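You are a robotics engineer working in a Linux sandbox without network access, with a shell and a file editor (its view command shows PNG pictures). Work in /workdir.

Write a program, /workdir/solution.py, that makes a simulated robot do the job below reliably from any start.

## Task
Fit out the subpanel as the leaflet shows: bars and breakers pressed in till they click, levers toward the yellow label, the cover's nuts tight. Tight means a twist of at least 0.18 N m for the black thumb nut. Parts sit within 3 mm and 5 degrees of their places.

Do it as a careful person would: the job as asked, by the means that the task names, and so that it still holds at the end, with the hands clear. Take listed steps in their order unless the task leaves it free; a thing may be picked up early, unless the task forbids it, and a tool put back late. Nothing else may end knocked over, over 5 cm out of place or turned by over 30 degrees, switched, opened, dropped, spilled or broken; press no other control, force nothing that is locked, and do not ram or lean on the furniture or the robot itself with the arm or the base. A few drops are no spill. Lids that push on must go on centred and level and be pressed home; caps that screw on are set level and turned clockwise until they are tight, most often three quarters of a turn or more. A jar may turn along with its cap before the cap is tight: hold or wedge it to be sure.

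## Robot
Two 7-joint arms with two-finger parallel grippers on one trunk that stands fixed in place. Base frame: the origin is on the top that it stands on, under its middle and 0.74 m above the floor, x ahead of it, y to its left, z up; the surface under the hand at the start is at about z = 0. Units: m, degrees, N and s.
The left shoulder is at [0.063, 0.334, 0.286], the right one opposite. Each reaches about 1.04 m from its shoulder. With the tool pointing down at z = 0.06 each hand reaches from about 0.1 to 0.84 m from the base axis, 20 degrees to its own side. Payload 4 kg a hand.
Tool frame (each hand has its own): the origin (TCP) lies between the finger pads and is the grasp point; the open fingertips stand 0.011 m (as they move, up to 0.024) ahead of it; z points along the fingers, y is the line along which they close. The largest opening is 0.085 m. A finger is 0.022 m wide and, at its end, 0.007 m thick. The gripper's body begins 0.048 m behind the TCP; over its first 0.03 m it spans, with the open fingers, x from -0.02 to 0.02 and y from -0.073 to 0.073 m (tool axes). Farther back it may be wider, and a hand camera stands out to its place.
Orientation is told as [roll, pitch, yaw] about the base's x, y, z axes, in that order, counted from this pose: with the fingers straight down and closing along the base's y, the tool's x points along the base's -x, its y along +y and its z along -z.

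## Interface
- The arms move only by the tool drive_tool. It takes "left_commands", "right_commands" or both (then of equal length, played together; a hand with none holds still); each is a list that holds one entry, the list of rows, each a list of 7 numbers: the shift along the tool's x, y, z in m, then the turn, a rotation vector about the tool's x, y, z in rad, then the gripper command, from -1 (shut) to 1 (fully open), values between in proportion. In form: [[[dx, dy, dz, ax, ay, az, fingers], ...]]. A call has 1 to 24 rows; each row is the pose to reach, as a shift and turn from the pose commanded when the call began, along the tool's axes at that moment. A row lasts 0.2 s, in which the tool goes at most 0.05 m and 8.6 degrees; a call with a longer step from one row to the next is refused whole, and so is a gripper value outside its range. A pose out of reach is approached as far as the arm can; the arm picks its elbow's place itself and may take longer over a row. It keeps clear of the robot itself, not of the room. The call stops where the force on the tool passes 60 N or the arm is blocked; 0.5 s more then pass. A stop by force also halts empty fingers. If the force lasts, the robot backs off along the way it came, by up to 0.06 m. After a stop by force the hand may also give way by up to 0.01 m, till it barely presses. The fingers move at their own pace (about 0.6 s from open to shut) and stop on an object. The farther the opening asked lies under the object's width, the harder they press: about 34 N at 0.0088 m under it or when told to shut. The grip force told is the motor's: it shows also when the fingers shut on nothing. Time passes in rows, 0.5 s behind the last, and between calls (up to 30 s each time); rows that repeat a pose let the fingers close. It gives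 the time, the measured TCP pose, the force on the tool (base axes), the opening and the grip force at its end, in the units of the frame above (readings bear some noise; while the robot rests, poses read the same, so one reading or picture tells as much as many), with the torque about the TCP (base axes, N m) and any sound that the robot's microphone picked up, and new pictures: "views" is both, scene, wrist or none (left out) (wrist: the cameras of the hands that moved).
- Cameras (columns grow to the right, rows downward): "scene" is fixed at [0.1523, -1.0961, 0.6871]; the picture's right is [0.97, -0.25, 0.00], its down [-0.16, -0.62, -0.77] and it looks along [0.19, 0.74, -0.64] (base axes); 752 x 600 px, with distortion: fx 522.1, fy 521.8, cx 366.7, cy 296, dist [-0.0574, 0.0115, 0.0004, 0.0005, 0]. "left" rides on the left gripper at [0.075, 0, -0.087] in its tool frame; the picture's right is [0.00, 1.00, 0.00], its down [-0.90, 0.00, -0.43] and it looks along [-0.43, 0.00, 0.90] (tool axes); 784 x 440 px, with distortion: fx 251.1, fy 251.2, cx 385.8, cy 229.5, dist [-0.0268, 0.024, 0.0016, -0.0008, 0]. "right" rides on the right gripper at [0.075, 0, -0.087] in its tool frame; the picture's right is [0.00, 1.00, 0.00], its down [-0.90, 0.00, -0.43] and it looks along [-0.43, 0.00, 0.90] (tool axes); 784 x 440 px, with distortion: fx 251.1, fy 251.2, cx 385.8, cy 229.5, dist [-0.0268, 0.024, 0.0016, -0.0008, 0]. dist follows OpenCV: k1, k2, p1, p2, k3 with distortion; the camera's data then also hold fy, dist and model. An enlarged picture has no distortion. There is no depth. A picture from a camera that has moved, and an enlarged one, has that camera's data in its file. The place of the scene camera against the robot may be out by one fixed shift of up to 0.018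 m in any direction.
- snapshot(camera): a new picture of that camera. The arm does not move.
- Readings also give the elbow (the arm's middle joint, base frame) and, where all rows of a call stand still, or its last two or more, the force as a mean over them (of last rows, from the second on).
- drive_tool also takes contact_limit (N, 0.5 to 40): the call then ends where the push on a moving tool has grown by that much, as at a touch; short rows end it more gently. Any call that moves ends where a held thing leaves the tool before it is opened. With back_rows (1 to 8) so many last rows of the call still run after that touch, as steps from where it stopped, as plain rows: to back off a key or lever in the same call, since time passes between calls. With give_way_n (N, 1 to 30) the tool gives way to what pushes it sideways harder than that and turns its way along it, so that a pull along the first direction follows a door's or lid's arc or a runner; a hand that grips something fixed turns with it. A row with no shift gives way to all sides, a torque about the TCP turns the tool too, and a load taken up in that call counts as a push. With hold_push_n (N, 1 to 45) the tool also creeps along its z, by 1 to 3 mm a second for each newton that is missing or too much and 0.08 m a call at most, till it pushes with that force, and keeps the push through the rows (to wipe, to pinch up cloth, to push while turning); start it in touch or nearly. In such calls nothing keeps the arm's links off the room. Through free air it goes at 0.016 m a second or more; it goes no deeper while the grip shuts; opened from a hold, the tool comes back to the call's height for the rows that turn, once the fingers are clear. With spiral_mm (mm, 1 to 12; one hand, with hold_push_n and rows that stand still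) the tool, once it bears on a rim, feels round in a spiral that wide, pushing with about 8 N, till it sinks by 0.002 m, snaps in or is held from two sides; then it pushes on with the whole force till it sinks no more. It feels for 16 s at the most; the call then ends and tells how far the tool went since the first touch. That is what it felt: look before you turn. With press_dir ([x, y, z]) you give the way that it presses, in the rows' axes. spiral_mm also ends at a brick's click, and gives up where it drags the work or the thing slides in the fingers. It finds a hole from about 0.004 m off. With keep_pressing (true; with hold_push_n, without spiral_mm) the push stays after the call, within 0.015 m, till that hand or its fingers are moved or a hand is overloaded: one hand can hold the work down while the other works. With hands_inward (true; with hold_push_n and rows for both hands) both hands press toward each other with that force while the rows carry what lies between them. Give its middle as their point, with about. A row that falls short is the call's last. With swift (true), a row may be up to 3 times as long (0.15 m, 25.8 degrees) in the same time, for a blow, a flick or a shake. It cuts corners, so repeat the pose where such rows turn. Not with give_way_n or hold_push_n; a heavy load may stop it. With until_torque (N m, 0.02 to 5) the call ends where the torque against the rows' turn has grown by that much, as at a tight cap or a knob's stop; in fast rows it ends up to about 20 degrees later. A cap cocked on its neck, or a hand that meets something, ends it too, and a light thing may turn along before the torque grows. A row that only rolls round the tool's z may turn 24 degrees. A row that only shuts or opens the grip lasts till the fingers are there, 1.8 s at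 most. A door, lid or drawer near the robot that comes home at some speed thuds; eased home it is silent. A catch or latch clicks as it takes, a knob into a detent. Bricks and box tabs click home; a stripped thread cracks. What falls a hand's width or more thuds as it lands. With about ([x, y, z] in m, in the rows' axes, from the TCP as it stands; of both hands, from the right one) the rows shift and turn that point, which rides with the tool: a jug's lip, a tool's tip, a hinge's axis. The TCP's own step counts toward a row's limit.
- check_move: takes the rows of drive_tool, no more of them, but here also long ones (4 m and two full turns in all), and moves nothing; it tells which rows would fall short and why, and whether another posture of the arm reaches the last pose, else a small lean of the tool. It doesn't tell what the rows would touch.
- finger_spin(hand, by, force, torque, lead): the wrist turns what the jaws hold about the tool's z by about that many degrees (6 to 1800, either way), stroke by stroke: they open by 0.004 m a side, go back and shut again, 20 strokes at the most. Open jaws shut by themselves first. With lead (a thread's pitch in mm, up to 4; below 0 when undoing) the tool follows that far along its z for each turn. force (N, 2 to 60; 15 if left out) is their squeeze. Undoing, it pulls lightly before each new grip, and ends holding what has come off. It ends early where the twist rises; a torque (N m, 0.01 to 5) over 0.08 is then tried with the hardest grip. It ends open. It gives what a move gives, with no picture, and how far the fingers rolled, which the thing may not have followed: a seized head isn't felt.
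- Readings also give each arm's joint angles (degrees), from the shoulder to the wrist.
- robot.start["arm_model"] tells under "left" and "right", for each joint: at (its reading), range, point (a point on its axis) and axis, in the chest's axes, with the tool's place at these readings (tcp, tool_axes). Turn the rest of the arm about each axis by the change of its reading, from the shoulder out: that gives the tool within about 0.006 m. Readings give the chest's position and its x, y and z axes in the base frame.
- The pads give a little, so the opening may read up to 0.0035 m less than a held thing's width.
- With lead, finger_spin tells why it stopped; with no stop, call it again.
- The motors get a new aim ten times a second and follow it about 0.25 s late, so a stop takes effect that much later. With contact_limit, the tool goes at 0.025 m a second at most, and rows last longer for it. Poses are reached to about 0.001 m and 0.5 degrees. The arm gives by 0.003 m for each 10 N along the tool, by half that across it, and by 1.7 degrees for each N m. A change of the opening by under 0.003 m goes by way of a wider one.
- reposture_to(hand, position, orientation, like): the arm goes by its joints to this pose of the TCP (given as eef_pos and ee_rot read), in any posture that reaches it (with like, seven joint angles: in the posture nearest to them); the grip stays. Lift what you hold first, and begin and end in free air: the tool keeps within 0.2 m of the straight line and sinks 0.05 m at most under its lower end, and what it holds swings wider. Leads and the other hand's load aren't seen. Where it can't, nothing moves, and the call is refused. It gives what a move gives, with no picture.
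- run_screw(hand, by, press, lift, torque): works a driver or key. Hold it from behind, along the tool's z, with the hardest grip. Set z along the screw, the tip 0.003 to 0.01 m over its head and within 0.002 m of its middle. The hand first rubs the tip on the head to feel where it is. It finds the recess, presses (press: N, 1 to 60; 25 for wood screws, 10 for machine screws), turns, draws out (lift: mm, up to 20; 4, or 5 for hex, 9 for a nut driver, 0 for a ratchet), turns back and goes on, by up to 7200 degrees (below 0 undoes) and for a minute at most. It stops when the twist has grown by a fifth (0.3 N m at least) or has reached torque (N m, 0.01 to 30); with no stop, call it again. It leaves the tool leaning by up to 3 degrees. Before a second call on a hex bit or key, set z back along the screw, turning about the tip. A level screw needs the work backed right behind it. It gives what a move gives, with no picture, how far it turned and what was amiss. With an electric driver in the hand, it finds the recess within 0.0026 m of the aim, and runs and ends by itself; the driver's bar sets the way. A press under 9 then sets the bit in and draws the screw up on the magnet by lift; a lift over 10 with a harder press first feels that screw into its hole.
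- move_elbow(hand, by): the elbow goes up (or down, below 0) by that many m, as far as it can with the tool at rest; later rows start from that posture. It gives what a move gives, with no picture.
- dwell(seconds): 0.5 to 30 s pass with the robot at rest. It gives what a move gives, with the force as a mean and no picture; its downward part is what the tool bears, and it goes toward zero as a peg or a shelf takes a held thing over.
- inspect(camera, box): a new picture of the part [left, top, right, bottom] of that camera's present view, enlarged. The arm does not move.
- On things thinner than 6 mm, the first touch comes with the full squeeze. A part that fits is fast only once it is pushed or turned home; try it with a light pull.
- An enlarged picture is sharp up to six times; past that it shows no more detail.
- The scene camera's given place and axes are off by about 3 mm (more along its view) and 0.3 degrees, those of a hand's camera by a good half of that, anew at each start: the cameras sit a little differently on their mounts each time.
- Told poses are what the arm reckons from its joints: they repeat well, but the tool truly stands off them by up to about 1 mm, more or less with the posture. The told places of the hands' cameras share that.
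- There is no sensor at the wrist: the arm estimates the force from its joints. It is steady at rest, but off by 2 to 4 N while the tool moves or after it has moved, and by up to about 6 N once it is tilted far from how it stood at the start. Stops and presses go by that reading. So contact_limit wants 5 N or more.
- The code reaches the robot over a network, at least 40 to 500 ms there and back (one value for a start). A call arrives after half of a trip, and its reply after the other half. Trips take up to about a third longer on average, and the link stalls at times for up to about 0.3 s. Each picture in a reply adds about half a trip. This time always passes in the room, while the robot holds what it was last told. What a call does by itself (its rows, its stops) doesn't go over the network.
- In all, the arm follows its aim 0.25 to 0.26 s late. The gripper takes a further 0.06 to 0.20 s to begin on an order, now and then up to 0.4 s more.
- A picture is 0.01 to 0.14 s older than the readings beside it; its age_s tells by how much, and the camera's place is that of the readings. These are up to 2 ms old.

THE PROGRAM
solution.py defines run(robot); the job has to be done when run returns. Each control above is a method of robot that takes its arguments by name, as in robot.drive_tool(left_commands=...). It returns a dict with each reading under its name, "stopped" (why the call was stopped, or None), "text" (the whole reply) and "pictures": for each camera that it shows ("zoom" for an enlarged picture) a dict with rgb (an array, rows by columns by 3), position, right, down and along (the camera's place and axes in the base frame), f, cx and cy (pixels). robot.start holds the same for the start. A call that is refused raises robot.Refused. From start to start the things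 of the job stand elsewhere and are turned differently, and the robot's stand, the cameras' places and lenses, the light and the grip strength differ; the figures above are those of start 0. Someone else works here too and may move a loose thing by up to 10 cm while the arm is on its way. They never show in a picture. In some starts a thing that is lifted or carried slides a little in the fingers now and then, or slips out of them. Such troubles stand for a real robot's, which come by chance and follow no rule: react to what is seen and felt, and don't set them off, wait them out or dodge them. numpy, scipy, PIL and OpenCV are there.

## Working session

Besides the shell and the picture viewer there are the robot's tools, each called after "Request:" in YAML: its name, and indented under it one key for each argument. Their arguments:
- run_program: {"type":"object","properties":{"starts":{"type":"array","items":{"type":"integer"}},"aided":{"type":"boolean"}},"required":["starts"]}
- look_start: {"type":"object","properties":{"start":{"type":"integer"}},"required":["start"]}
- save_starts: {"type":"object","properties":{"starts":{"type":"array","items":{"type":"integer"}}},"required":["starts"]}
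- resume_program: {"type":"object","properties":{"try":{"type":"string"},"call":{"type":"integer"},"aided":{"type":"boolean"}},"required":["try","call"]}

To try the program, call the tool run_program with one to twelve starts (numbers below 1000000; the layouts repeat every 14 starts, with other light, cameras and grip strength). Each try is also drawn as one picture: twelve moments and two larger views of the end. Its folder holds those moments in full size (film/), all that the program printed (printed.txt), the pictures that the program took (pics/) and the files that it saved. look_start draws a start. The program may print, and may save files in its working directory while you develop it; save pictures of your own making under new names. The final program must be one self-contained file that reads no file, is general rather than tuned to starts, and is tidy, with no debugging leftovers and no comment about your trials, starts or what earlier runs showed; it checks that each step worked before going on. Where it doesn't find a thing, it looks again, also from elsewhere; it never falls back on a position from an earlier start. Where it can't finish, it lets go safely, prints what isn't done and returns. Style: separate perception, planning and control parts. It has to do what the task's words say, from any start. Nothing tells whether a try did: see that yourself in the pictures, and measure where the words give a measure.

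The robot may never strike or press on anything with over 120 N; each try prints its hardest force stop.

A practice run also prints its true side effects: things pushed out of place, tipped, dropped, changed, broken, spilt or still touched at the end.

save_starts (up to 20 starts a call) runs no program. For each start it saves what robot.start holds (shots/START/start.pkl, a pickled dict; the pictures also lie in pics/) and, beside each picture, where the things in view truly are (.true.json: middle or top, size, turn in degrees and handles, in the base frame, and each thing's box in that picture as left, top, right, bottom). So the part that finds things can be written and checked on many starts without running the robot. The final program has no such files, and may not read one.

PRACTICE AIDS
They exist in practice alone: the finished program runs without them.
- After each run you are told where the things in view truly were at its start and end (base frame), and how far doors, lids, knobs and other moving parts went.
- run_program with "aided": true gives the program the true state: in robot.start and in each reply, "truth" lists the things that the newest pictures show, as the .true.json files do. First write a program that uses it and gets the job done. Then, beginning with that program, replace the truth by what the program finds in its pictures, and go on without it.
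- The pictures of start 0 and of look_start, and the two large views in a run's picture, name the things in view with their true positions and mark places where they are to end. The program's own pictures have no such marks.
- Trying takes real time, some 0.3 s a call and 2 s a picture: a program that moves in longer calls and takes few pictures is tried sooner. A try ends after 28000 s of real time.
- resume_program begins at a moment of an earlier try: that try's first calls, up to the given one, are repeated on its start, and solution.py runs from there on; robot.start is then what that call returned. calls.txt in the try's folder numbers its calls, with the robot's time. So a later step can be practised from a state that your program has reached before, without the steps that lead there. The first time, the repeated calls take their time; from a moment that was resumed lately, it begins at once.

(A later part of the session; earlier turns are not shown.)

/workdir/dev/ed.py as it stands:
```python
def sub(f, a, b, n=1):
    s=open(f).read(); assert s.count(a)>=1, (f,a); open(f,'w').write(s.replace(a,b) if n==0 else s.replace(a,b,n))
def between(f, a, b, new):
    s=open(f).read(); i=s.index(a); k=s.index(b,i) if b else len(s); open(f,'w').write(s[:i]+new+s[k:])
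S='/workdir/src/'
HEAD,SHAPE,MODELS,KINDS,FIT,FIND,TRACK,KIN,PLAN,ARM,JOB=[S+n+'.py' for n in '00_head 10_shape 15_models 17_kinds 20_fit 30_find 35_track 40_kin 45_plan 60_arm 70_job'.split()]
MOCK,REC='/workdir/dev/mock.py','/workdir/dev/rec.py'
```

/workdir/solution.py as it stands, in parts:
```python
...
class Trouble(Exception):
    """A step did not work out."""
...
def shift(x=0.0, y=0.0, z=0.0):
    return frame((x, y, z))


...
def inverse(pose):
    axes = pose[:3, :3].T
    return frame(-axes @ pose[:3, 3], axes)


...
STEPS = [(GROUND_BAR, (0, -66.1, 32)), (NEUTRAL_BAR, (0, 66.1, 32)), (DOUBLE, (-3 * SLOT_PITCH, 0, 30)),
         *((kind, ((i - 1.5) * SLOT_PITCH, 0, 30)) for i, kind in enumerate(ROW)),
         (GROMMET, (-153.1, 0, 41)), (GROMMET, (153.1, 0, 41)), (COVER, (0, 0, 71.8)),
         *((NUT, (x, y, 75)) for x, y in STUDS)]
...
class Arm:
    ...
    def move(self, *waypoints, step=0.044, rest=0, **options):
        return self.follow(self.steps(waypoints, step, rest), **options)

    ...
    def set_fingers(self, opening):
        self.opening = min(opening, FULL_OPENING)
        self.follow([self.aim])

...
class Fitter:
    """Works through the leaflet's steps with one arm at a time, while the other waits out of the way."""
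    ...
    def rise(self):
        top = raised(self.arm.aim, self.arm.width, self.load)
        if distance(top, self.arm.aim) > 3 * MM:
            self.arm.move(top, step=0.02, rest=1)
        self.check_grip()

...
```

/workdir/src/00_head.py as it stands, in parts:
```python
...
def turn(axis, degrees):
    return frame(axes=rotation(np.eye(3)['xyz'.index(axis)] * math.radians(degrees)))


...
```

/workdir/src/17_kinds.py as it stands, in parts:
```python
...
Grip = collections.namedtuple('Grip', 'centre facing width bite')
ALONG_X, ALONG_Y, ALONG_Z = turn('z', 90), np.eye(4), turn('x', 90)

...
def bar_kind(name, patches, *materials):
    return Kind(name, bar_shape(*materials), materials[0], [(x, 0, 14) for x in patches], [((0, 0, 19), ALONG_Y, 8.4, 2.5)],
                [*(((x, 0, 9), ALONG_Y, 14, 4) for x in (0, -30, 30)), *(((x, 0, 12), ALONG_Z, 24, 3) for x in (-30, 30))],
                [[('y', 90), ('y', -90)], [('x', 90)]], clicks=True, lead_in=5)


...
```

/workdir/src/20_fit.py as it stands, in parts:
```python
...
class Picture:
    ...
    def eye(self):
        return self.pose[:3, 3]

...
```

```bash
cd /workdir/dev; ls -lt x*.py | head; for f in x12.py x13.py x14.py xn.py xp.py; do echo "## $f"; head -40 $f; done; grep -n -B3 -A12 "slipped" ../runs/030_start73/printed.txt | head -120
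```

```text
-rw-r--r-- 1 agent agent   150 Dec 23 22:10 x14.py
-rw-r--r-- 1 agent agent   532 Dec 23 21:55 x13.py
-rw-r--r-- 1 agent agent 42831 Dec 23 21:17 xs.py
-rw-r--r-- 1 agent agent  3054 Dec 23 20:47 x12.py
-rw-r--r-- 1 agent agent   176 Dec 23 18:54 xn.py
-rw-r--r-- 1 agent agent  2243 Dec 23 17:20 x11.py
-rw-r--r-- 1 agent agent  1176 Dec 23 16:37 x10.py
-rw-r--r-- 1 agent agent  1684 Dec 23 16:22 x9.py
-rw-r--r-- 1 agent agent  2239 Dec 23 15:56 x8.py
-rw-r--r-- 1 agent agent  1049 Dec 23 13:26 x_survey.py
## x12.py


def jl(arm): return '%s F%s T%s w%.1f g%.0f' % (fmt(arm.pose), arm.reading('force'), arm.reading('ft_torque'), arm.width/MM, arm.reading('finger_force'))
def nut_truth(arm, at):
    r = arm.link.call('snapshot', camera=arm.side)
    ts = [t for t in r.get('truth', []) if 'nut' in t['name'] and np.linalg.norm(np.array(t['centre'][:2]) - at[:2]) < 0.02]
    return [(t['centre'], t['yaw']) for t in ts]
def torques(arm, n=4):
    out = []
    for _ in range(n):
        arm.link.call('dwell', seconds=0.5); out.append(arm.reading('ft_torque')[2])
    return np.array(out)
def tighten(self, seat):
    housing = self.table.housing
    self.rise()
    s = self.planner.strokes(seat); arm = s.arm
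    self.prepare(arm); self.go(arm, s.joints)
    pose = housing.pose @ seat
    p = arm.look(carry(pose, NUT.shape.corners), 0.03)
    g = vote([p], NUT.shape, pose @ shift(z=3 * MM), twists(x=(5, 1), y=(5, 1), z=(6, 3)), self.table.bodies())
    f = refine([p], NUT.shape, g.pose, spreads(2, 2, 4, .1, .1, .1), self.table.bodies()); log('nut', fmt(f.pose), f.score)
    centre = f.pose[:3, 3].copy(); hold = s.hold
    def at(deg): return standing(*centre, yaw_of(pose) + s.first - deg) @ inverse(hold.pose)
    def arc(step, deg=s.arc): return [at(d) for d in np.linspace(0, deg, 1 + math.ceil(deg / step))]
    arm.opening = 0.038
    arm.settle(raised(at(0), 0.038)); arm.move(at(0), step=5*MM, rest=1, contact_limit=8); log(jl(arm), nut_truth(arm, centre))
    def stroke(poses, squeeze):
        openings = [arm.opening] + [squeeze] * len(poses); arm.opening = squeeze; poses = [poses[0], *poses]
        arm.command('drive_tool', poses[-1], views='none', **arm.rows(poses, openings))
    def back():
        arm.opening = 0.034; arm.follow([arm.aim, *arc(23)[::-1]])
    for k in range(10):
        stroke(arc(23), 0.020); d = (arm.pose @ hold.pose)[:3, 3] - centre
        log(k, jl(arm), (d / MM).round(1), nut_truth(arm, centre) if k % 3 == 0 else '')
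        centre[:2] += 0.5 * d[:2]; centre[2] -= 0.5 * MM
        back()
    for k in range(4):
        arm.set_fingers(0.034); log('open', jl(arm), torques(arm))
        arm.set_fingers(0.0); log('shut', jl(arm), torques(arm))
        for d in range(15, 181, 15):
## x13.py
_rp = Arm.reposture
def _r(self, joints, halvings=3):
    print('  try', halvings, np.degrees(joints).round(), fmt(self.chain.forward(joints)[0]))
    r = _rp(self, joints, halvings); print('  now', np.degrees(self.joints).round(), fmt(self.pose)); return r
Arm.reposture = _r
def run(robot):
    f = restore(robot); arm = f.arm
    print(arm.side, fmt(arm.pose), np.degrees(arm.joints).round(1), arm.reading('elbow'), 'other', fmt(f.planner.other(arm).pose))
    seat = frame(np.array(f.steps[0][1]) * MM)
    f.regain_order(seat)
## x14.py

def run(robot):
    f = Fitter(robot)
    f.survey()
    f.steps = [STEPS[11], STEPS[12], STEPS[13]]
    while f.steps: f.do_step()
    f.withdraw()
## xn.py

_step0 = Fitter.do_step
def _step(self):
    if len(STEPS) - len(self.steps) >= 3: raise Trouble('enough for now')
    _step0(self)
Fitter.do_step = _step
Fitter.ATTEMPTS = 6
## xp.py

FLAT = spreads(5, 5, 0.3, 0.1, 0.1, 5)
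def jump(arm, T):
    q = arm.chain.solve(T)
    if q is None: print('NO IK', fmt(T)); return arm.move(T)
    d = np.degrees(q - arm.joints)
    if abs(d[6]) > np.abs(d[:6]).max() + 30:
        q0 = arm.joints.copy(); n = math.ceil(abs(d[6]) / 22)
        s = np.sign(arm.chain.forward(q0)[2][6] @ arm.pose[:3, 2])
        arm.follow([arm.aim @ turn('z', s * d[6] * (i + 1) / n) for i in range(n)])
    t0 = arm.reply['time_s']
    arm.call('reposture_to', hand=arm.side, position=T[:3, 3].tolist(), orientation=Rotation.from_matrix(T[:3, :3] @ TOOL_DOWN).as_euler('xyz', degrees=True).tolist(), like=np.degrees(q).tolist())
    arm.aim = T
    if arm.stopped or np.abs(arm.joints - q).max() > 0.3: print('  jump', np.degrees(q).round(), np.degrees(arm.joints).round(), arm.stopped)
def corners(shape, pose):
    lo, hi = shape.low.min(0), shape.high.max(0)
    return carry(pose, np.array(list(itertools.product(*zip(lo, hi)))))
def calibrate(arm, H, views):
    pics = []
    for x, y, yaw in views:
        jump(arm, down(x, y, 0.24, yaw)); arm.move(arm.aim, rest=1)
        pics.append(arm.look(corners(HOUSING, H)))
    f = vote(pics[:1], HOUSING, H, twists(x=(6, 1), y=(6, 1), rz=(2, 0.5)))
    f = refine(pics, HOUSING, f.pose, spreads(5, 5, 0.01, 0.01, 0.01, 3), reaches=(4, 3, 2, 1, 0.7, 0.6), camera_spread=spreads(2, 2, 3, 0.3, 0.3, 0.3))
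    print('calib', arm.side, fmt(f.pose), round(f.score, 2), (arm.camera_fix[:3] / MM).round(2), np.degrees(arm.camera_fix[3:]).round(2))
    return f.pose
def brief(arm, ref=None):
    r = arm.reply; s = arm.side
    extra = {k: v for k, v in r.items() if not k.startswith(('left', 'right', 'chest', 'text', 'pictures', 'time_s', 'truth', 'stops so far', 'stopped in')) and v is not None}
    extra.update({k: v for k, v in r.items() if k.startswith(s) and not any(w in k for w in ('eef_pos', 'ee_rot', 'force', 'torque', 'width', 'joint', 'elbow'))})
    p = arm.pose if ref is None else inverse(ref) @ arm.pose
    return '%s F%s T%s w%.1f g%.0f %s' % (fmt(p), r.get(s + '_mean force', r[s + '_force']), r[s + '_ft_torque'], arm.width / MM, r[s + '_finger_force'], extra)
def pick(arm, shape, pose, yaw, width, floor, at=(0, 0), slack=0.012):
    def grasp(pose): return pose @ standing(at[0], at[1], floor + fingertip(width), yaw) @ frame(axes=TOOL_DOWN)
    arm.opening = min(FULL_OPENING, width + slack)
    jump(arm, shift(z=0.11) @ grasp(pose)); arm.move(arm.aim, rest=2)
    pic = arm.look(corners(shape, pose), 0.012)
    f = vote([pic], shape, pose, twists(x=(6, 1), y=(6, 1), rz=(4, 1)))
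    f = refine([pic], shape, f.pose, FLAT)
    print('seen', pic.number, fmt(f.pose), round(f.score, 2))
87- 318 c175    resting p35 [333.5 555.2 2.6 | 0.0 -0.0 175.8] d [0.0 -3.1 0.5 | 0.0 -0.1 0.2] 0.87 
88- 325 c178    closer p36 [333.4 555.2 3.0 | 0.0 -0.2 175.8] d [0.1 0.0 0.4 | -0.0 -0.1 0.0] 0.94 
89- 335 c184      drive_tool  stopped: stopped in row 9 (left hand): the held thing left the tool; the comman | heard: None | F [1.6, 1.9, 0.0] z 183.1 w 0.0 
90:blue breaker: it slipped out of the fingers
91- 338 c187 find p37  
92- 345 c190 find p38  
93- 356 c193 find p39  
94- 362 c196 find p40 
95-        blue breaker [349.3 574.4 13.3 | 172.5 90.0 10.4] 0.89 (1.6s)
96- 362 c196 == blue breaker ('left', '[97.1 516.4 0.3 | 0.0 0.0 68.5]', 'relay [158.0 100.5 0.0 | 0.0 0.0 -90.0]', 'hold 6 cost 56') (1.3s)
97- 369 c199    resting p41 [96.3 520.5 -1.0 | 0.0 0.0 68.6] d [3.5 2.2 -1.3 | 0.0 0.0 0.1] 0.97 
98- 376 c202    closer p42 [96.2 520.8 -0.4 | 0.0 0.0 68.6] d [0.2 0.1 0.6 | 0.0 0.0 -0.0] 0.93 
99- 386 c208    picked w 74.9 (75.0) off [-0.7 0.0 0.5 | 0.0 0.0 0.0] 
100- 396 c213    held p43 [0.3 0.5 0.2 | 0.0 -0.0 -0.2] 0.84 
101- 406 c217      drive_tool 6 stopped: stopped in row 8 (left hand): the force on the tool changed by as much | heard: None | F [-0.2, 0.2, 1.2] z 28.5 w 74.9 
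102- 409 c219 == blue breaker ('left', '[158.0 100.5 0.0 | 0.0 0.0 -90.0]', 'seat', 'hold 0 cost 30') 
--
118- 475 c257    picked w 49.9 (49.8) off [-0.6 0.0 0.1 | 0.0 0.0 0.0] 
119- 483 c260      drive_tool  stopped: stopped in row 1 (left hand): the held thing left the tool; the comman | heard: thud | F [1.3, 1.8, 0.3] z 193.7 w 0.0 
120- 483 c261    held p51 [0.0 -0.7 -0.1 | 0.4 0.0 -0.2] 0.23 
121:red breaker: it slipped out of the fingers
122- 499 c269 find p52  
123- 506 c272 find p53  
124- 517 c275 find p54 
125-        red breaker [157.4 83.2 13.7 | -168.7 90.0 103.5] 0.87 (1.5s)
126- 517 c275 == red breaker ('left', '[157.4 83.2 13.7 | -168.7 90.0 103.5]', 'relay [203.0 -16.5 0.0 | 0.0 0.0 180.0]', 'hold 15 cost 63') (2.2s)
127- 527 c278    resting p55 [156.4 85.1 9.6 | 173.5 90.0 85.8] d [4.1 -0.9 -1.9 | -0.1 -0.0 0.0] 0.94 
128- 533 c281    closer p56 [156.4 84.7 10.4 | 15.4 89.9 -72.5] d [-0.8 -0.0 0.5 | 0.1 -0.1 0.0] 0.91 
129- 544 c287    picked w 75.2 (75.0) off [-0.1 0.0 -0.3 | 0.0 0.0 0.0] 
130- 554 c291    held p57 [0.5 0.0 0.3 | -0.1 -0.5 -0.2] 0.96 
131- 564 c295      drive_tool 6 stopped: stopped in row 9 (left hand): the force on the tool changed by as much | heard: None | F [2.7, 2.7, 1.9] z 29.6 w 75.2 
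132- 568 c297 == red breaker ('left', '[203.0 -16.5 0.0 | 0.0 0.0 180.0]', 'seat', 'hold 0 cost 18') 
133- 571 c300    resting p58 [205.1 -16.9 -1.4 | 0.0 0.0 -180.0] d [-2.1 0.4 -1.4 | 0.0 0.0 0.0] 0.83 
--
269-1220 c639    picked w 25.9 (26.0) off [-0.4 0.0 -0.2 | 0.0 0.0 0.0] 
270-1224 c642    held p105 [0.7 -0.2 -0.0 | 0.0 -0.5 -0.0] 0.87 
271-1229 c644      drive_tool 7 stopped: stopped in row 16 (left hand): the held thing left the tool; the comma | heard: thud | F [0.9, 2.2, 1.3] z 96.6 w 0.0 
272:thumb nut: it slipped out of the fingers
273-1234 c648 find p106  
274-1241 c651 find p107  
275-1252 c654 find p108  
276-1258 c657 find p109  
277-1264 c660 find p110  
278-1272 c663 find p111 
279-        thumb nut [398.9 -0.9 22.5 | 180.0 0.0 -165.4] 0.76 
280-1272 c663 == thumb nut ('left', '[398.9 -0.9 22.5 | 180.0 0.0 -165.4]', 'relay [356.0 -25.5 21.0 | 180.0 0.0 180.0]', 'hold 34 cost 174') (12.9s)
281-1289 c666    resting p112 [399.8 0.6 21.8 | 180.0 -0.0 -170.8] d [-1.3 1.2 0.8 | 0.0 0.0 5.4] 0.86 
282-1296 c669    closer p113 [400.6 1.9 19.9 | 180.0 -0.0 -171.2] d [-1.1 1.1 1.8 | -0.0 0.0 5.4] 0.82 
283-1306 c675    picked w 25.9 (26.0) off [0.0 -0.0 -0.5 | 0.0 0.0 0.0] 
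284-1308 c678    held p114 [-3.3 -0.4 2.6 | 0.1 7.4 0.0] 0.79 
```

```bash
cd /workdir/dev; python3 - <<'E'
from ed import *
sub(KINDS, "turn('z', 90), np.eye(4), turn('x', 90)", "turn('z', 90), np.eye(4), turn('x', -90)")
sub(KINDS, "[*(((x, 0, 9), ALONG_Y, 14, 4) for x in (0, -30, 30)), *(((x, 0, 12), ALONG_Z, 24, 3) for x in (-30, 30))],",
 "[((x, 0, z), *grip) for z, *grip in ((9, ALONG_Y, 14, 4), (12, ALONG_Z, 24, 3)) for x in (0, -30, 30)],")
E
grep -n "ALONG_Z" ../src/*.py; (N=2 OMP_NUM_THREADS=1 python3 -W ignore mock.py 0.1 2 2>&1 | grep -v "'seat'" | head -30) & (N=2 OMP_NUM_THREADS=1 python3 -W ignore mock.py 0.35 3 5 8 2>&1 | grep -v "'seat'" | head -70 > /tmp/m2.txt); wait; cat /tmp/m2.txt
```

```text
../src/17_kinds.py:5:ALONG_X, ALONG_Y, ALONG_Z = turn('z', 90), np.eye(4), turn('x', -90)
../src/17_kinds.py:52:                [((x, 0, z), *grip) for z, *grip in ((9, ALONG_Y, 14, 4), (12, ALONG_Z, 24, 3)) for x in (0, -30, 30)],
layout 2
   !! t=90 dropped green bar from 0.131
      lies at [259.7 429.4 7.0 | 90.00 0.00 120.66]
green bar: it slipped out of the fingers
    93 green bar ('left', 'relay [272.0 445.5 7.0 | 90.00 0.00 90.00]', 'hold 9 cost 90') 18.1s
   128 green bar ('left', 'relay [246.6 484.5 55.0 | -150.00 -90.00 0.00]', 'hold 14 cost 84') 4.2s
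   169 green bar ('left', 'relay [338.0 607.5 0.0 | 0.00 0.00 150.00]', 'hold 14 cost 71') 2.6s
   !! t=172 moved green bar to [288.8 525.7 54.8 | 157.73 -89.94 52.21]
green bar: it has been moved
   174 green bar ('left', 'relay [257.0 478.5 55.0 | -90.00 -90.00 0.00]', 'hold 8 cost 50') 3.1s
   !! t=187 hand on green bar (limit 7)
green bar: the fingers met something
   189 green bar ('left', 'relay [263.0 480.1 55.0 | -60.00 -90.00 0.00]', 'hold 12 cost 54') 3.2s
   !! t=197 hand on green bar (limit 8)
green bar: the hand met something on its way down
   198 green bar ('left', 'relay [402.4 457.5 55.0 | -30.00 -90.00 0.00]', 'hold 10 cost 60') 3.7s
green bar: the fingers met something
   220 green bar ('left', 'relay [402.4 457.5 55.0 | -30.00 -90.00 0.00]', 'hold 10 cost 62') 4.2s
green bar: the hand met something on its way down
   229 green bar ('left', 'relay [251.0 480.1 55.0 | -120.00 -90.00 0.00]', 'hold 14 cost 76') 4.0s
green bar: the fingers met something
   244 green bar ('left', 'relay [278.0 525.1 55.0 | -120.00 -90.00 0.00]', 'hold 14 cost 80') 4.2s
green bar: the fingers met something
   259 green bar ('left', 'relay [290.0 435.1 55.0 | -60.00 -90.00 0.00]', 'hold 13 cost 66') 3.8s
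green bar: the fingers met something
   282 green bar ('left', 'relay [257.0 478.5 55.0 | -90.00 -90.00 0.00]', 'hold 16 cost 65') 4.1s
green bar: it lies otherwise than it seemed
   286 green bar ('left', 'relay [347.0 616.5 0.0 | 0.00 0.00 120.00]', 'hold 15 cost 74') 2.8s
Stopped, as enough. Not done: green breaker, red breaker, yellow breaker, blue breaker, red breaker, blue breaker, yellow breaker, grommet, grommet, cover, thumb nut, thumb nut.
== layout 2 done 2 sim 413 calls 216 pics 47 real 137 ['dropped green bar from 0.131', 'moved green bar to [288.8 525.7 54.8 | 157.73 -89.94 52.21]', 'hand on green bar (limit 7)', 'hand on green bar (limit 8)']
layout 3
   !! t=92 dropped green bar from 0.132
      lies at [212.5 674.3 0.0 | 0.00 0.00 -45.89]
green bar: it slipped out of the fingers
   !! t=96 moved green bar to [210.3 700.8 0.0 | 0.00 0.00 -49.18]
      lies at [228.5 683.3 0.0 | 0.00 0.00 -159.00]
green bar: it slipped out of the fingers
   !! t=142 slid [2.6 -0.0 1.1 | 0.00 -0.45 0.00]
   !! t=142 dropped green bar from 0.130
      lies at [267.3 629.4 0.0 | 0.00 0.00 67.69]
green bar: it slipped out of the fingers
   !! t=168 slid [-3.3 0.0 -0.8 | 0.00 -0.40 0.00]
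   !! t=189 moved white bar to [148.5 -26.0 0.0 | 0.00 0.00 -165.75]
white bar: it lies otherwise than it seemed
   !! t=194 moved white bar to [198.3 -48.8 0.0 | 0.00 0.00 172.04]
   !! t=214 dropped white bar from 0.130
      lies at [251.1 -25.9 7.0 | 90.00 0.00 -168.40]
white bar: it slipped out of the fingers
   217 white bar ('left', 'relay [338.0 -28.5 55.0 | -90.00 90.00 0.00]', 'hold 14 cost 79') 7.7s
   !! t=220 moved white bar to [256.8 -44.1 7.0 | 90.00 0.00 -168.40]
white bar: it has been moved
   231 white bar ('left', 'relay [338.0 -28.5 55.0 | -90.00 90.00 0.00]', 'hold 14 cost 79') 8.0s
white bar: it has been moved
   233 white bar ('left', 'relay [338.0 -28.5 55.0 | -90.00 90.00 0.00]', 'hold 14 cost 79') 7.9s
   271 white bar ('left', 'relay [392.0 -16.5 0.0 | 0.00 0.00 30.00]', 'hold 14 cost 58') 2.9s
   !! t=302 slid [-0.1 -0.0 2.1 | 0.00 2.67 0.00]
   !! t=342 slid [-0.7 -0.0 -2.6 | 0.00 2.21 0.00]
Stopped, as enough. Not done: green breaker, red breaker, yellow breaker, blue breaker, red breaker, blue breaker, yellow breaker, grommet, grommet, cover, thumb nut, thumb nut.
== layout 3 done 2 sim 362 calls 193 pics 46 real 130 ['dropped green bar from 0.132', 'moved green bar to [210.3 700.8 0.0 | 0.00 0.00 -49.18]', 'slid [2.6 -0.0 1.1 | 0.00 -0.45 0.00]', 'dropped green bar from 0.130', 'slid [-3.3 0.0 -0.8 | 0.00 -0.40 0.00]', 'moved white bar to [148.5 -26.0 0.0 | 0.00 0.00 -165.75]', 'moved white bar to [198.3 -48.8 0.0 | 0.00 0.00 172.04]', 'dropped white bar from 0.130', 'moved white bar to [256.8 -44.1 7.0 | 90.00 0.00 -168.40]', 'slid [-0.1 -0.0 2.1 | 0.00 2.67 0.00]', 'slid [-0.7 -0.0 -2.6 | 0.00 2.21 0.00]']
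layout 5
   !! t=93 slid [-1.4 0.0 1.5 | 0.00 2.32 0.00]
   !! t=93 dropped green bar from 0.127
      lies at [214.4 525.9 7.0 | 90.00 0.00 68.70]
green bar: it slipped out of the fingers
    95 green bar ('left', 'relay [257.0 616.5 55.0 | -90.00 -90.00 0.00]', 'hold 16 cost 85') 6.1s
   !! t=103 moved green bar to [174.3 531.4 7.0 | 90.00 0.00 68.70]
   !! t=128 slid [-0.2 0.0 -2.1 | 0.00 -0.64 0.00]
   !! t=128 dropped green bar from 0.132
      lies at [236.6 530.1 0.0 | 0.00 0.00 -61.12]
green bar: it slipped out of the fingers
   !! t=133 moved red breaker to [311.4 532.3 4.0 | 0.00 0.00 94.09]
   !! t=153 slid [-0.8 0.0 -2.9 | 0.00 3.11 0.00]
   !! t=155 slid [0.0 0.0 0.3 | 0.00 1.30 0.00]
   !! t=173 moved white bar to [207.2 -36.6 0.0 | 0.00 0.00 5.36]
   !! t=193 slid [-0.1 0.0 2.6 | 0.00 -1.37 0.00]
Stopped, as enough. Not done: green breaker, red breaker, yellow breaker, blue breaker, red breaker, blue breaker, yellow breaker, grommet, grommet, cover, thumb nut, thumb nut.
== layout 5 done 2 sim 213 calls 109 pics 27 real 63 ['slid [-1.4 0.0 1.5 | 0.00 2.32 0.00]', 'dropped green bar from 0.127', 'moved green bar to [174.3 531.4 7.0 | 90.00 0.00 68.70]', 'slid [-0.2 0.0 -2.1 | 0.00 -0.64 0.00]', 'dropped green bar from 0.132', 'moved red breaker to [311.4 532.3 4.0 | 0.00 0.00 94.09]', 'slid [-0.8 0.0 -2.9 | 0.00 3.11 0.00]', 'slid [0.0 0.0 0.3 | 0.00 1.30 0.00]', 'moved white bar to [207.2 -36.6 0.0 | 0.00 0.00 5.36]', 'slid [-0.1 0.0 2.6 | 0.00 -1.37 0.00]']
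layout 8
   !! t=97 slid [1.5 -0.0 1.4 | 0.00 -1.56 0.00]
   !! t=114 moved white bar to [178.1 -22.8 0.0 | 0.00 0.00 171.28]
white bar: it is not where it was
   !! t=119 moved white bar to [157.9 -48.8 0.0 | 0.00 0.00 161.00]
   !! t=139 dropped white bar from 0.132
      lies at [208.6 -22.9 0.0 | 0.00 0.00 -170.47]
white bar: it slipped out of the fingers
Stopped, as enough. Not done: green breaker, red breaker, yellow breaker, blue breaker, red breaker, blue breaker, yellow breaker, grommet, grommet, cover, thumb nut, thumb nut.
== layout 8 done 2 sim 190 calls 99 pics 25 real 69 ['slid [1.5 -0.0 1.4 | 0.00 -1.56 0.00]', 'moved white bar to [178.1 -22.8 0.0 | 0.00 0.00 171.28]', 'moved white bar to [157.9 -48.8 0.0 | 0.00 0.00 161.00]', 'dropped white bar from 0.132']
```

```bash
cd /workdir/dev; cat build.py; cat > x15.py <<'E'

_step0 = Fitter.do_step
def _step(self):
    if len(STEPS) - len(self.steps) >= 2: raise Trouble('enough for now')
    _step0(self)
Fitter.do_step = _step
Fitter.ATTEMPTS = 9
_dropped = set()
_install0 = Fitter.install
def _install(self, seat):
    if self.held.kind not in _dropped:
        _dropped.add(self.held.kind)
        arm = self.arm
        pose = arm.aim @ self.hold.pose
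        arm.move(shift(z=-0.03) @ pose @ turn('x', 22) @ inverse(self.hold.pose), step=0.02, rest=1)
        arm.set_fingers(0.04); arm.set_fingers(0); self.rise()
    _install0(self, seat)
Fitter.install = _install
E
cd ..; python3 dev/build.py rec x15; tail -5 solution.py
```

```text
import sys, glob
def source(extra=()):
    return ''.join(open(f).read() for f in sorted(glob.glob('/workdir/src/*.py')) + ['/workdir/dev/%s.py' % e for e in extra])
if __name__ == '__main__':
    open('/workdir/solution.py', 'w').write(source(sys.argv[1:]))
    compile(source(sys.argv[1:]), 'solution.py', 'exec')
        pose = arm.aim @ self.hold.pose
        arm.move(shift(z=-0.03) @ pose @ turn('x', 22) @ inverse(self.hold.pose), step=0.02, rest=1)
        arm.set_fingers(0.04); arm.set_fingers(0); self.rise()
    _install0(self, seat)
Fitter.install = _install
```

Request:
run_program:
  starts: [3,14,21]

```text
start 3: the program ran to its end; ended at 561 s after 211 calls; force stops 0; side effects: none; picture: runs/031_start3/film.png
truly, at the start (base frame, m): subpanel housing middle [0.346, 0.22, 0.044], turned -91.0 degrees; cable grommet middle [0.043, 0.603, 0.015], turned -112.0 degrees; cable grommet middle [0.126, 0.213, 0.015], turned 173.0 degrees; subpanel cover middle [0.287, -0.211, 0.015], turned 2.0 degrees; green double breaker middle [0.33, 0.478, 0.037], turned -90.0 degrees; red breaker middle [0.239, 0.47, 0.037], turned 37.0 degrees; yellow breaker middle [0.425, 0.514, 0.037], turned -90.0 degrees; blue breaker middle [0.096, 0.521, 0.033], turned 68.0 degrees; red breaker middle [0.4, 0.749, 0.033], turned 8.0 degrees; blue breaker middle [0.333, 0.555, 0.037], turned 176.0 degrees; yellow breaker middle [0.328, 0.735, 0.033], turned 75.0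 degrees; white neutral bar middle [0.189, -0.015, 0.012], turned 160.0 degrees; green ground bar middle [0.206, 0.703, 0.012], turned 143.0 degrees; black thumb nut middle [0.189, 0.609, 0.015], turned 88.0 degrees; black thumb nut middle [0.153, 0.413, 0.011], turned 159.0 degrees; subpanel leaflet middle [0.59, 0.168, 0.133], turned -89.0 degrees
truly, at the end (base frame, m): subpanel housing middle [0.346, 0.22, 0.044], turned -91.0 degrees; cable grommet middle [0.043, 0.603, 0.015], turned -112.0 degrees; cable grommet middle [0.126, 0.213, 0.015], turned 173.0 degrees; subpanel cover middle [0.287, -0.211, 0.015], turned 2.0 degrees; green double breaker middle [0.33, 0.478, 0.037], turned -90.0 degrees; red breaker middle [0.239, 0.47, 0.037], turned 37.0 degrees; yellow breaker middle [0.425, 0.514, 0.037], turned -90.0 degrees; blue breaker middle [0.096, 0.521, 0.033], turned 68.0 degrees; red breaker middle [0.4, 0.749, 0.033], turned 8.0 degrees; blue breaker middle [0.333, 0.555, 0.037], turned 176.0 degrees; yellow breaker middle [0.33, 0.736, 0.033], turned 72.0 degrees; green ground bar middle [0.28, 0.221, 0.044], turned 89.0 degrees; black thumb nut middle [0.189, 0.609, 0.015], turned 88.0 degrees; black thumb nut middle [0.153, 0.413, 0.011], turned 159.0 degrees; cream breaker tray middle [0.325, 0.54, 0.007], turned -90.0 degrees
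7.2 48.7 8.4 | -0.0 0.0 137.0] d [-0.6 0.8 1.0 | -0.0 0.0 1.2] 0.67 (4.1s)
 418 c174    closer p35 [227.3 40.5 15.8 | -0.0 0.0 136.9] d [-13.1 -0.9 7.4 | -0.0 -0.0 -0.1] 0.58 
white bar: it has been moved
 421 c175 == white bar ('left', '[227.3 40.5 15.8 | -0.0 0.0 136.9]', 'seat', 'hold 0 cost 22') 
 424 c178    resting p36 [213.3 51.8 -1.3 | -0.0 0.0 136.9] d [18.0 1.3 -17.1 | 0.0 0.0 0.0] 0.56 (4.7s)
 424 c179    resting p37 [213.3 51.7 -1.1 | -0.0 0.0 136.9] d [-0.1 0.1 0.2 | 0.0 -0.0 -0.0] 0.53 (4.5s)
white bar: it lies otherwise than it seemed
 424 c179 == white bar ('left', '[213.3 51.7 -1.1 | -0.0 0.0 136.9]', 'relay [167.0 55.5 0.0 | 0.0 0.0 120.0]', 'hold 8 cost 58') (9.4s)
 444 c182    resting p38 [242.3 25.5 6.7 | 0.0 0.0 137.1] d [-39.1 -0.8 7.8 | 0.0 -0.0 0.2] 0.50 (4.6s)
 444 c183    resting p39 [253.4 13.1 68.8 | -87.3 90.0 49.6] d [-16.6 1.6 62.1 | -79.5 90.0 -79.7] 0.58 (3.7s)
white bar: it has been moved
 444 c183 == white bar ('right', '[253.4 13.1 68.8 | -87.3 90.0 49.6]', 'relay [338.0 -16.5 0.0 | 0.0 0.0 180.0]', 'hold 14 cost 70') (2.6s)
 483 c195 calib p42 [345.2 221.1 -0.5 | -0.0 0.0 -90.6] 0.92 fix [-0.6  0.9 -2.3] [-0.17  0.06  0.08] (1.5s)
 483 c195 == white bar ('right', '[253.4 13.1 68.8 | -87.3 90.0 49.6]', 'relay [338.0 -16.5 0.0 | 0.0 0.0 150.0]', 'hold 14 cost 52') (1.6s)
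 490 c198    resting p43 [230.7 -17.9 68.4 | -91.5 90.0 28.1] d [0.4 38.1 -4.6 | 17.2 0.0 -0.0] 0.16 (4.4s)
 496 c200 find p44 
        white bar [369.4 -138.9 2.6 | 0.0 -0.0 91.8] 0.48 (15.3s)
white bar: it is not where it was
 496 c200 == white bar ('right', '[369.4 -138.9 2.6 | 0.0 -0.0 91.8]', 'seat', 'hold 0 cost 14') 
 516 c203    resting p45 [388.7 -147.4 2.0 | -0.0 0.0 91.9] d [-9.2 -19.0 -0.6 | -0.0 0.0 0.0] 0.34 (4.1s)
 521 c205 find p46 
        white bar [440.2 -147.5 9.0 | 90.0 0.0 -88.2] 0.44 (14.4s)
white bar: it is not where it was
 521 c205 == white bar ('right', '[440.2 -147.5 9.0 | 90.0 0.0 -88.2]', 'relay [431.0 -25.5 55.0 | -180.0 90.0 0.0]', 'hold 16 cost 79') (5.2s)
 544 c208    resting p47 [431.9 -140.5 2.1 | 0.0 -0.0 91.8] d [-7.3 -6.9 8.1 | 90.0 0.0 180.0] 0.54 (4.4s)
 544 c209    resting p48 [431.9 -140.4 2.2 | -0.0 0.0 -88.2] d [-0.1 -0.0 0.1 | -0.0 0.0 -0.0] 0.53 (4.7s)
white bar: it lies otherwise than it seemed
Stopped, as the white bar could not be fitted. Not done: white bar, green breaker, red breaker, yellow breaker, blue breaker, red breaker, blue breaker, yellow breaker, grommet, grommet, cover, thumb nut, thumb nut.

start 14: the program ran to its end; ended at 815 s after 297 calls; force stops 0; side effects: none; picture: runs/031_start14/film.png
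truly, at the start (base frame, m): subpanel housing middle [0.356, -0.306, 0.044], turned -72.0 degrees; cable grommet middle [0.24, 0.183, 0.019], turned 121.0 degrees; cable grommet middle [0.18, 0.05, 0.015], turned -41.0 degrees; subpanel cover middle [0.369, -0.667, 0.015], turned 4.0 degrees; green double breaker middle [0.24, 0.271, 0.033], turned -37.0 degrees; red breaker middle [0.405, 0.271, 0.033], turned -39.0 degrees; yellow breaker middle [0.381, 0.122, 0.037], turned 25.0 degrees; blue breaker middle [0.483, 0.18, 0.037], turned 93.0 degrees; red breaker middle [0.146, -0.014, 0.033], turned 68.0 degrees; blue breaker middle [0.456, 0.034, 0.037], turned 32.0 degrees; yellow breaker middle [0.437, -0.057, 0.033], turned -94.0 degrees; white neutral bar middle [0.369, -0.667, 0.016], turned 4.0 degrees; green ground bar middle [0.322, 0.014, 0.016], turned 1.0 degrees; black thumb nut middle [0.158, 0.127, 0.011], turned 18.0 degrees; black thumb nut middle [0.317, 0.059, 0.015], turned 120.0 degrees; subpanel leaflet middle [0.668, -0.204, 0.133], turned -87.0 degrees
truly, at the end (base frame, m): subpanel housing middle [0.356, -0.306, 0.044], turned -72.0 degrees; cable grommet middle [0.237, 0.17, 0.019], turned 118.0 degrees; cable grommet middle [0.18, 0.05, 0.015], turned -41.0 degrees; subpanel cover middle [0.369, -0.669, 0.015], turned 4.0 degrees; green double breaker middle [0.24, 0.271, 0.033], turned -37.0 degrees; red breaker middle [0.405, 0.271, 0.033], turned -39.0 degrees; yellow breaker middle [0.388, 0.149, 0.037], turned 40.0 degrees; blue breaker middle [0.481, 0.225, 0.018], turned -88.0 degrees; red breaker middle [0.146, -0.014, 0.033], turned 68.0 degrees; blue breaker middle [0.454, 0.147, 0.037], turned 33.0 degrees; yellow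 breaker middle [0.437, -0.057, 0.033], turned -94.0 degrees; white neutral bar middle [0.371, -0.663, 0.011], turned -4.0 degrees; green ground bar middle [0.293, -0.326, 0.044], turned -73.0 degrees; black thumb nut middle [0.158, 0.127, 0.011], turned 18.0 degrees; black thumb nut middle [0.334, 0.075, 0.017], turned 129.0 degrees; brown cover tray middle [0.369, -0.667, 0.007], turned -86.0 degrees
ers did not close on it as they should
 576 c222 find p43 
        white bar [372.3 -658.0 1.9 | -0.0 -0.0 -3.4] 0.56 (12.6s)
 576 c222 == white bar ('right', '[372.3 -658.0 1.9 | -0.0 -0.0 -3.4]', 'seat', 'hold 0 cost 19') 
 599 c225    resting p44 [371.8 -658.5 2.9 | -0.0 -0.0 -3.5] d [-0.5 -0.5 1.0 | -0.0 -0.0 -0.1] 0.53 (4.4s)
 611 c228    closer p45 [370.7 -659.6 5.0 | -0.0 0.0 -4.7] d [-1.1 -1.1 2.1 | -0.0 0.0 -1.3] 0.47 
white bar: the fingers did not close on it as they should
 626 c238 find p46 
        white bar [372.4 -658.9 2.4 | -0.0 -0.0 -3.4] 0.59 (16.4s)
 626 c238 == white bar ('right', '[372.4 -658.9 2.4 | -0.0 -0.0 -3.4]', 'seat', 'hold 0 cost 36') 
 646 c241    resting p47 [371.7 -658.6 2.9 | -0.0 -0.0 -3.5] d [-0.7 0.3 0.5 | -0.0 -0.0 -0.1] 0.53 (4.3s)
 657 c244    closer p48 [371.7 -658.6 2.7 | -0.0 -0.0 -3.5] d [-0.0 -0.1 -0.2 | -0.0 -0.0 -0.0] 0.51 
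white bar: the fingers did not close on it as they should
 671 c252 find p49 
        white bar [372.4 -658.7 2.4 | -0.0 -0.0 -3.4] 0.59 (14.4s)
 671 c252 == white bar ('right', '[372.4 -658.7 2.4 | -0.0 -0.0 -3.4]', 'seat', 'hold 0 cost 44') 
 696 c255    resting p50 [372.2 -658.1 2.8 | -0.0 0.0 -3.5] d [-0.2 0.6 0.4 | 0.0 0.0 -0.1] 0.53 (4.3s)
 707 c258    closer p51 [372.2 -658.1 2.7 | -0.0 -0.0 -3.5] d [-0.1 0.0 -0.0 | 0.0 -0.0 -0.0] 0.51 
white bar: the fingers did not close on it as they should
 723 c268 find p52 
        white bar [372.4 -657.7 2.0 | -0.0 -0.0 -3.4] 0.56 (14.2s)
 723 c268 == white bar ('right', '[372.4 -657.7 2.0 | -0.0 -0.0 -3.4]', 'seat', 'hold 0 cost 61') 
 740 c271    resting p53 [371.9 -660.2 2.8 | 0.0 0.0 -3.6] d [-0.3 -2.5 0.8 | 0.0 0.0 -0.2] 0.53 (3.8s)
 750 c274    closer p54 [372.1 -658.1 2.6 | 0.0 0.0 -3.5] d [0.0 2.1 -0.2 | 0.0 0.0 0.2] 0.51 
white bar: the fingers did not close on it as they should
 764 c282 find p55 
        white bar [372.4 -657.8 2.1 | -0.0 0.0 -3.4] 0.57 (13.2s)
 764 c282 == white bar ('right', '[372.4 -657.8 2.1 | -0.0 0.0 -3.4]', 'seat', 'hold 0 cost 69') 
 788 c285    resting p56 [371.8 -658.6 3.1 | -0.0 -0.0 -3.5] d [-0.6 -0.8 1.0 | -0.0 -0.0 -0.1] 0.53 (3.1s)
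 798 c288    closer p57 [371.8 -658.6 2.8 | -0.0 -0.0 -3.5] d [0.0 -0.0 -0.3 | 0.0 -0.0 -0.0] 0.51 
white bar: the fingers did not close on it as they should
Stopped, as the white bar could not be fitted. Not done: white bar, green breaker, red breaker, yellow breaker, blue breaker, red breaker, blue breaker, yellow breaker, grommet, grommet, cover, thumb nut, thumb nut.

start 21: the program ran to its end; ended at 675 s after 268 calls; force stops 0; side effects: none; picture: runs/031_start21/film.png
truly, at the start (base frame, m): subpanel housing middle [0.328, 0.125, 0.044], turned -169.0 degrees; cable grommet middle [0.175, 0.592, 0.015], turned 19.0 degrees; cable grommet middle [0.157, 0.337, 0.015], turned 112.0 degrees; subpanel cover middle [0.323, -0.266, 0.015], turned -7.0 degrees; green double breaker middle [0.142, 0.519, 0.033], turned 76.0 degrees; red breaker middle [0.277, 0.66, 0.033], turned 94.0 degrees; yellow breaker middle [0.288, 0.565, 0.037], turned 117.0 degrees; blue breaker middle [0.406, 0.536, 0.037], turned 5.0 degrees; red breaker middle [0.438, 0.707, 0.033], turned -147.0 degrees; blue breaker middle [0.475, 0.412, 0.037], turned -90.0 degrees; yellow breaker middle [0.466, 0.533, 0.037], turned 162.0 degrees; white neutral bar middle [0.445, -0.091, 0.012], turned -178.0 degrees; green ground bar middle [0.335, 0.461, 0.016], turned -7.0 degrees; black thumb nut middle [0.24, 0.448, 0.016], turned -134.0 degrees; black thumb nut middle [0.137, 0.441, 0.011], turned -26.0 degrees; subpanel leaflet middle [0.659, 0.124, 0.133], turned -82.0 degrees
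truly, at the end (base frame, m): subpanel housing middle [0.328, 0.125, 0.044], turned -169.0 degrees; cable grommet middle [0.173, 0.593, 0.015], turned 16.0 degrees; cable grommet middle [0.157, 0.337, 0.015], turned 112.0 degrees; subpanel cover middle [0.323, -0.266, 0.015], turned -7.0 degrees; green double breaker middle [0.142, 0.519, 0.033], turned 76.0 degrees; red breaker middle [0.277, 0.66, 0.033], turned 94.0 degrees; yellow breaker middle [0.261, 0.591, 0.037], turned 126.0 degrees; blue breaker middle [0.382, 0.581, 0.037], turned 15.0 degrees; red breaker middle [0.437, 0.71, 0.033], turned -147.0 degrees; blue breaker middle [0.47, 0.468, 0.037], turned -83.0 degrees; yellow breaker middle [0.443, 0.587, 0.037], turned 172.0 degrees; white neutral bar middle [0.45, -0.171, 0.019], turned -83.0 degrees; green ground bar middle [0.315, 0.19, 0.044], turned -169.0 degrees; black thumb nut middle [0.232, 0.468, 0.016], turned -124.0 degrees; black thumb nut middle [0.137, 0.441, 0.011], turned -26.0 degrees; cream breaker tray middle [0.356, 0.533, 0.007], turned -80.0 degrees
ting p40 [473.9 -241.1 2.0 | -0.0 0.0 83.4] d [-0.9 0.3 -0.0 | 0.0 0.0 -0.0] 0.66 (3.4s)
 545 c222    closer p41 [473.9 -241.5 -2.1 | 0.0 0.0 83.4] d [-0.3 -0.1 -4.1 | 0.0 0.0 -0.0] 0.65 
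white bar: the fingers did not close on it as they should
 560 c232 find p42 
        white bar [417.8 -307.0 1.9 | -0.0 0.0 -7.5] 0.57 (16.4s)
 560 c232 == white bar ('right', '[417.8 -307.0 1.9 | -0.0 0.0 -7.5]', 'seat', 'hold 0 cost 14') 
 582 c235    resting p43 [422.0 -311.6 1.9 | -0.0 -0.0 -6.7] d [4.7 -4.0 0.0 | -0.0 -0.0 0.7] 0.57 (3.0s)
 592 c238    closer p44 [420.3 -302.8 1.8 | -0.0 0.0 -6.9] d [-2.7 8.5 -0.1 | 0.0 0.0 -0.2] 0.53 
white bar: it has been moved
 595 c239 == white bar ('right', '[420.3 -302.8 1.8 | -0.0 0.0 -6.9]', 'seat', 'hold 0 cost 10') 
 597 c242    resting p45 [443.0 -295.5 44.9 | 72.9 89.9 -96.2] d [21.6 10.0 43.1 | 74.3 89.9 -87.9] 0.64 (4.2s)
 597 c243    resting p46 [432.1 -312.5 2.0 | -0.0 0.0 -6.5] d [-43.0 -14.6 13.8 | -89.9 72.6 -90.0] 0.58 (3.7s)
white bar: it has been moved
 597 c243 == white bar ('right', '[432.1 -312.5 2.0 | -0.0 0.0 -6.5]', 'seat', 'hold 0 cost 10') 
 608 c246    resting p47 [422.4 -311.8 1.9 | -0.0 0.0 -6.7] d [-9.7 -0.4 -0.1 | -0.0 0.0 -0.1] 0.58 (4.2s)
 608 c247    resting p48 [422.4 -311.8 1.8 | -0.0 0.0 -6.6] d [-0.0 -0.0 -0.1 | 0.0 0.0 0.0] 0.58 (4.2s)
 623 c250    closer p49 [422.2 -311.8 -0.3 | -0.0 0.1 -6.7] d [-0.3 -0.0 -2.0 | 0.0 0.0 -0.0] 0.59 
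white bar: the fingers did not close on it as they should
 636 c258 find p50 
        white bar [460.4 -331.7 57.0 | -179.9 90.0 -97.6] 0.60 (14.5s)
 636 c258 == white bar ('right', '[460.4 -331.7 57.0 | -179.9 90.0 -97.6]', 'relay [509.0 -148.5 0.0 | 0.0 0.0 150.0]', 'hold 14 cost 47') (2.0s)
 657 c261    resting p51 [466.4 -300.5 2.1 | -0.0 0.0 83.3] d [54.9 -1.7 31.7 | -90.0 -89.0 90.0] 0.63 (3.8s)
 657 c262    resting p52 [464.8 -314.4 2.1 | -0.0 0.0 83.2] d [-13.9 -0.1 -0.0 | -0.0 0.0 -0.1] 0.63 
white bar: it has been moved
 657 c262 == white bar ('right', '[464.8 -314.4 2.1 | -0.0 0.0 83.2]', 'seat', 'hold 0 cost 10') 
 665 c265    resting p53 [469.7 -276.2 2.2 | 0.0 0.0 83.3] d [38.5 -0.3 0.1 | 0.0 0.0 0.0] 0.65 
 665 c266    resting p54 [466.8 -300.1 2.2 | 0.0 0.0 83.3] d [-24.1 0.0 -0.0 | -0.0 -0.0 0.1] 0.65 
white bar: it has been moved
Stopped, as the white bar could not be fitted. Not done: white bar, green breaker, red breaker, yellow breaker, blue breaker, red breaker, blue breaker, yellow breaker, grommet, grommet, cover, thumb nut, thumb nut.
```

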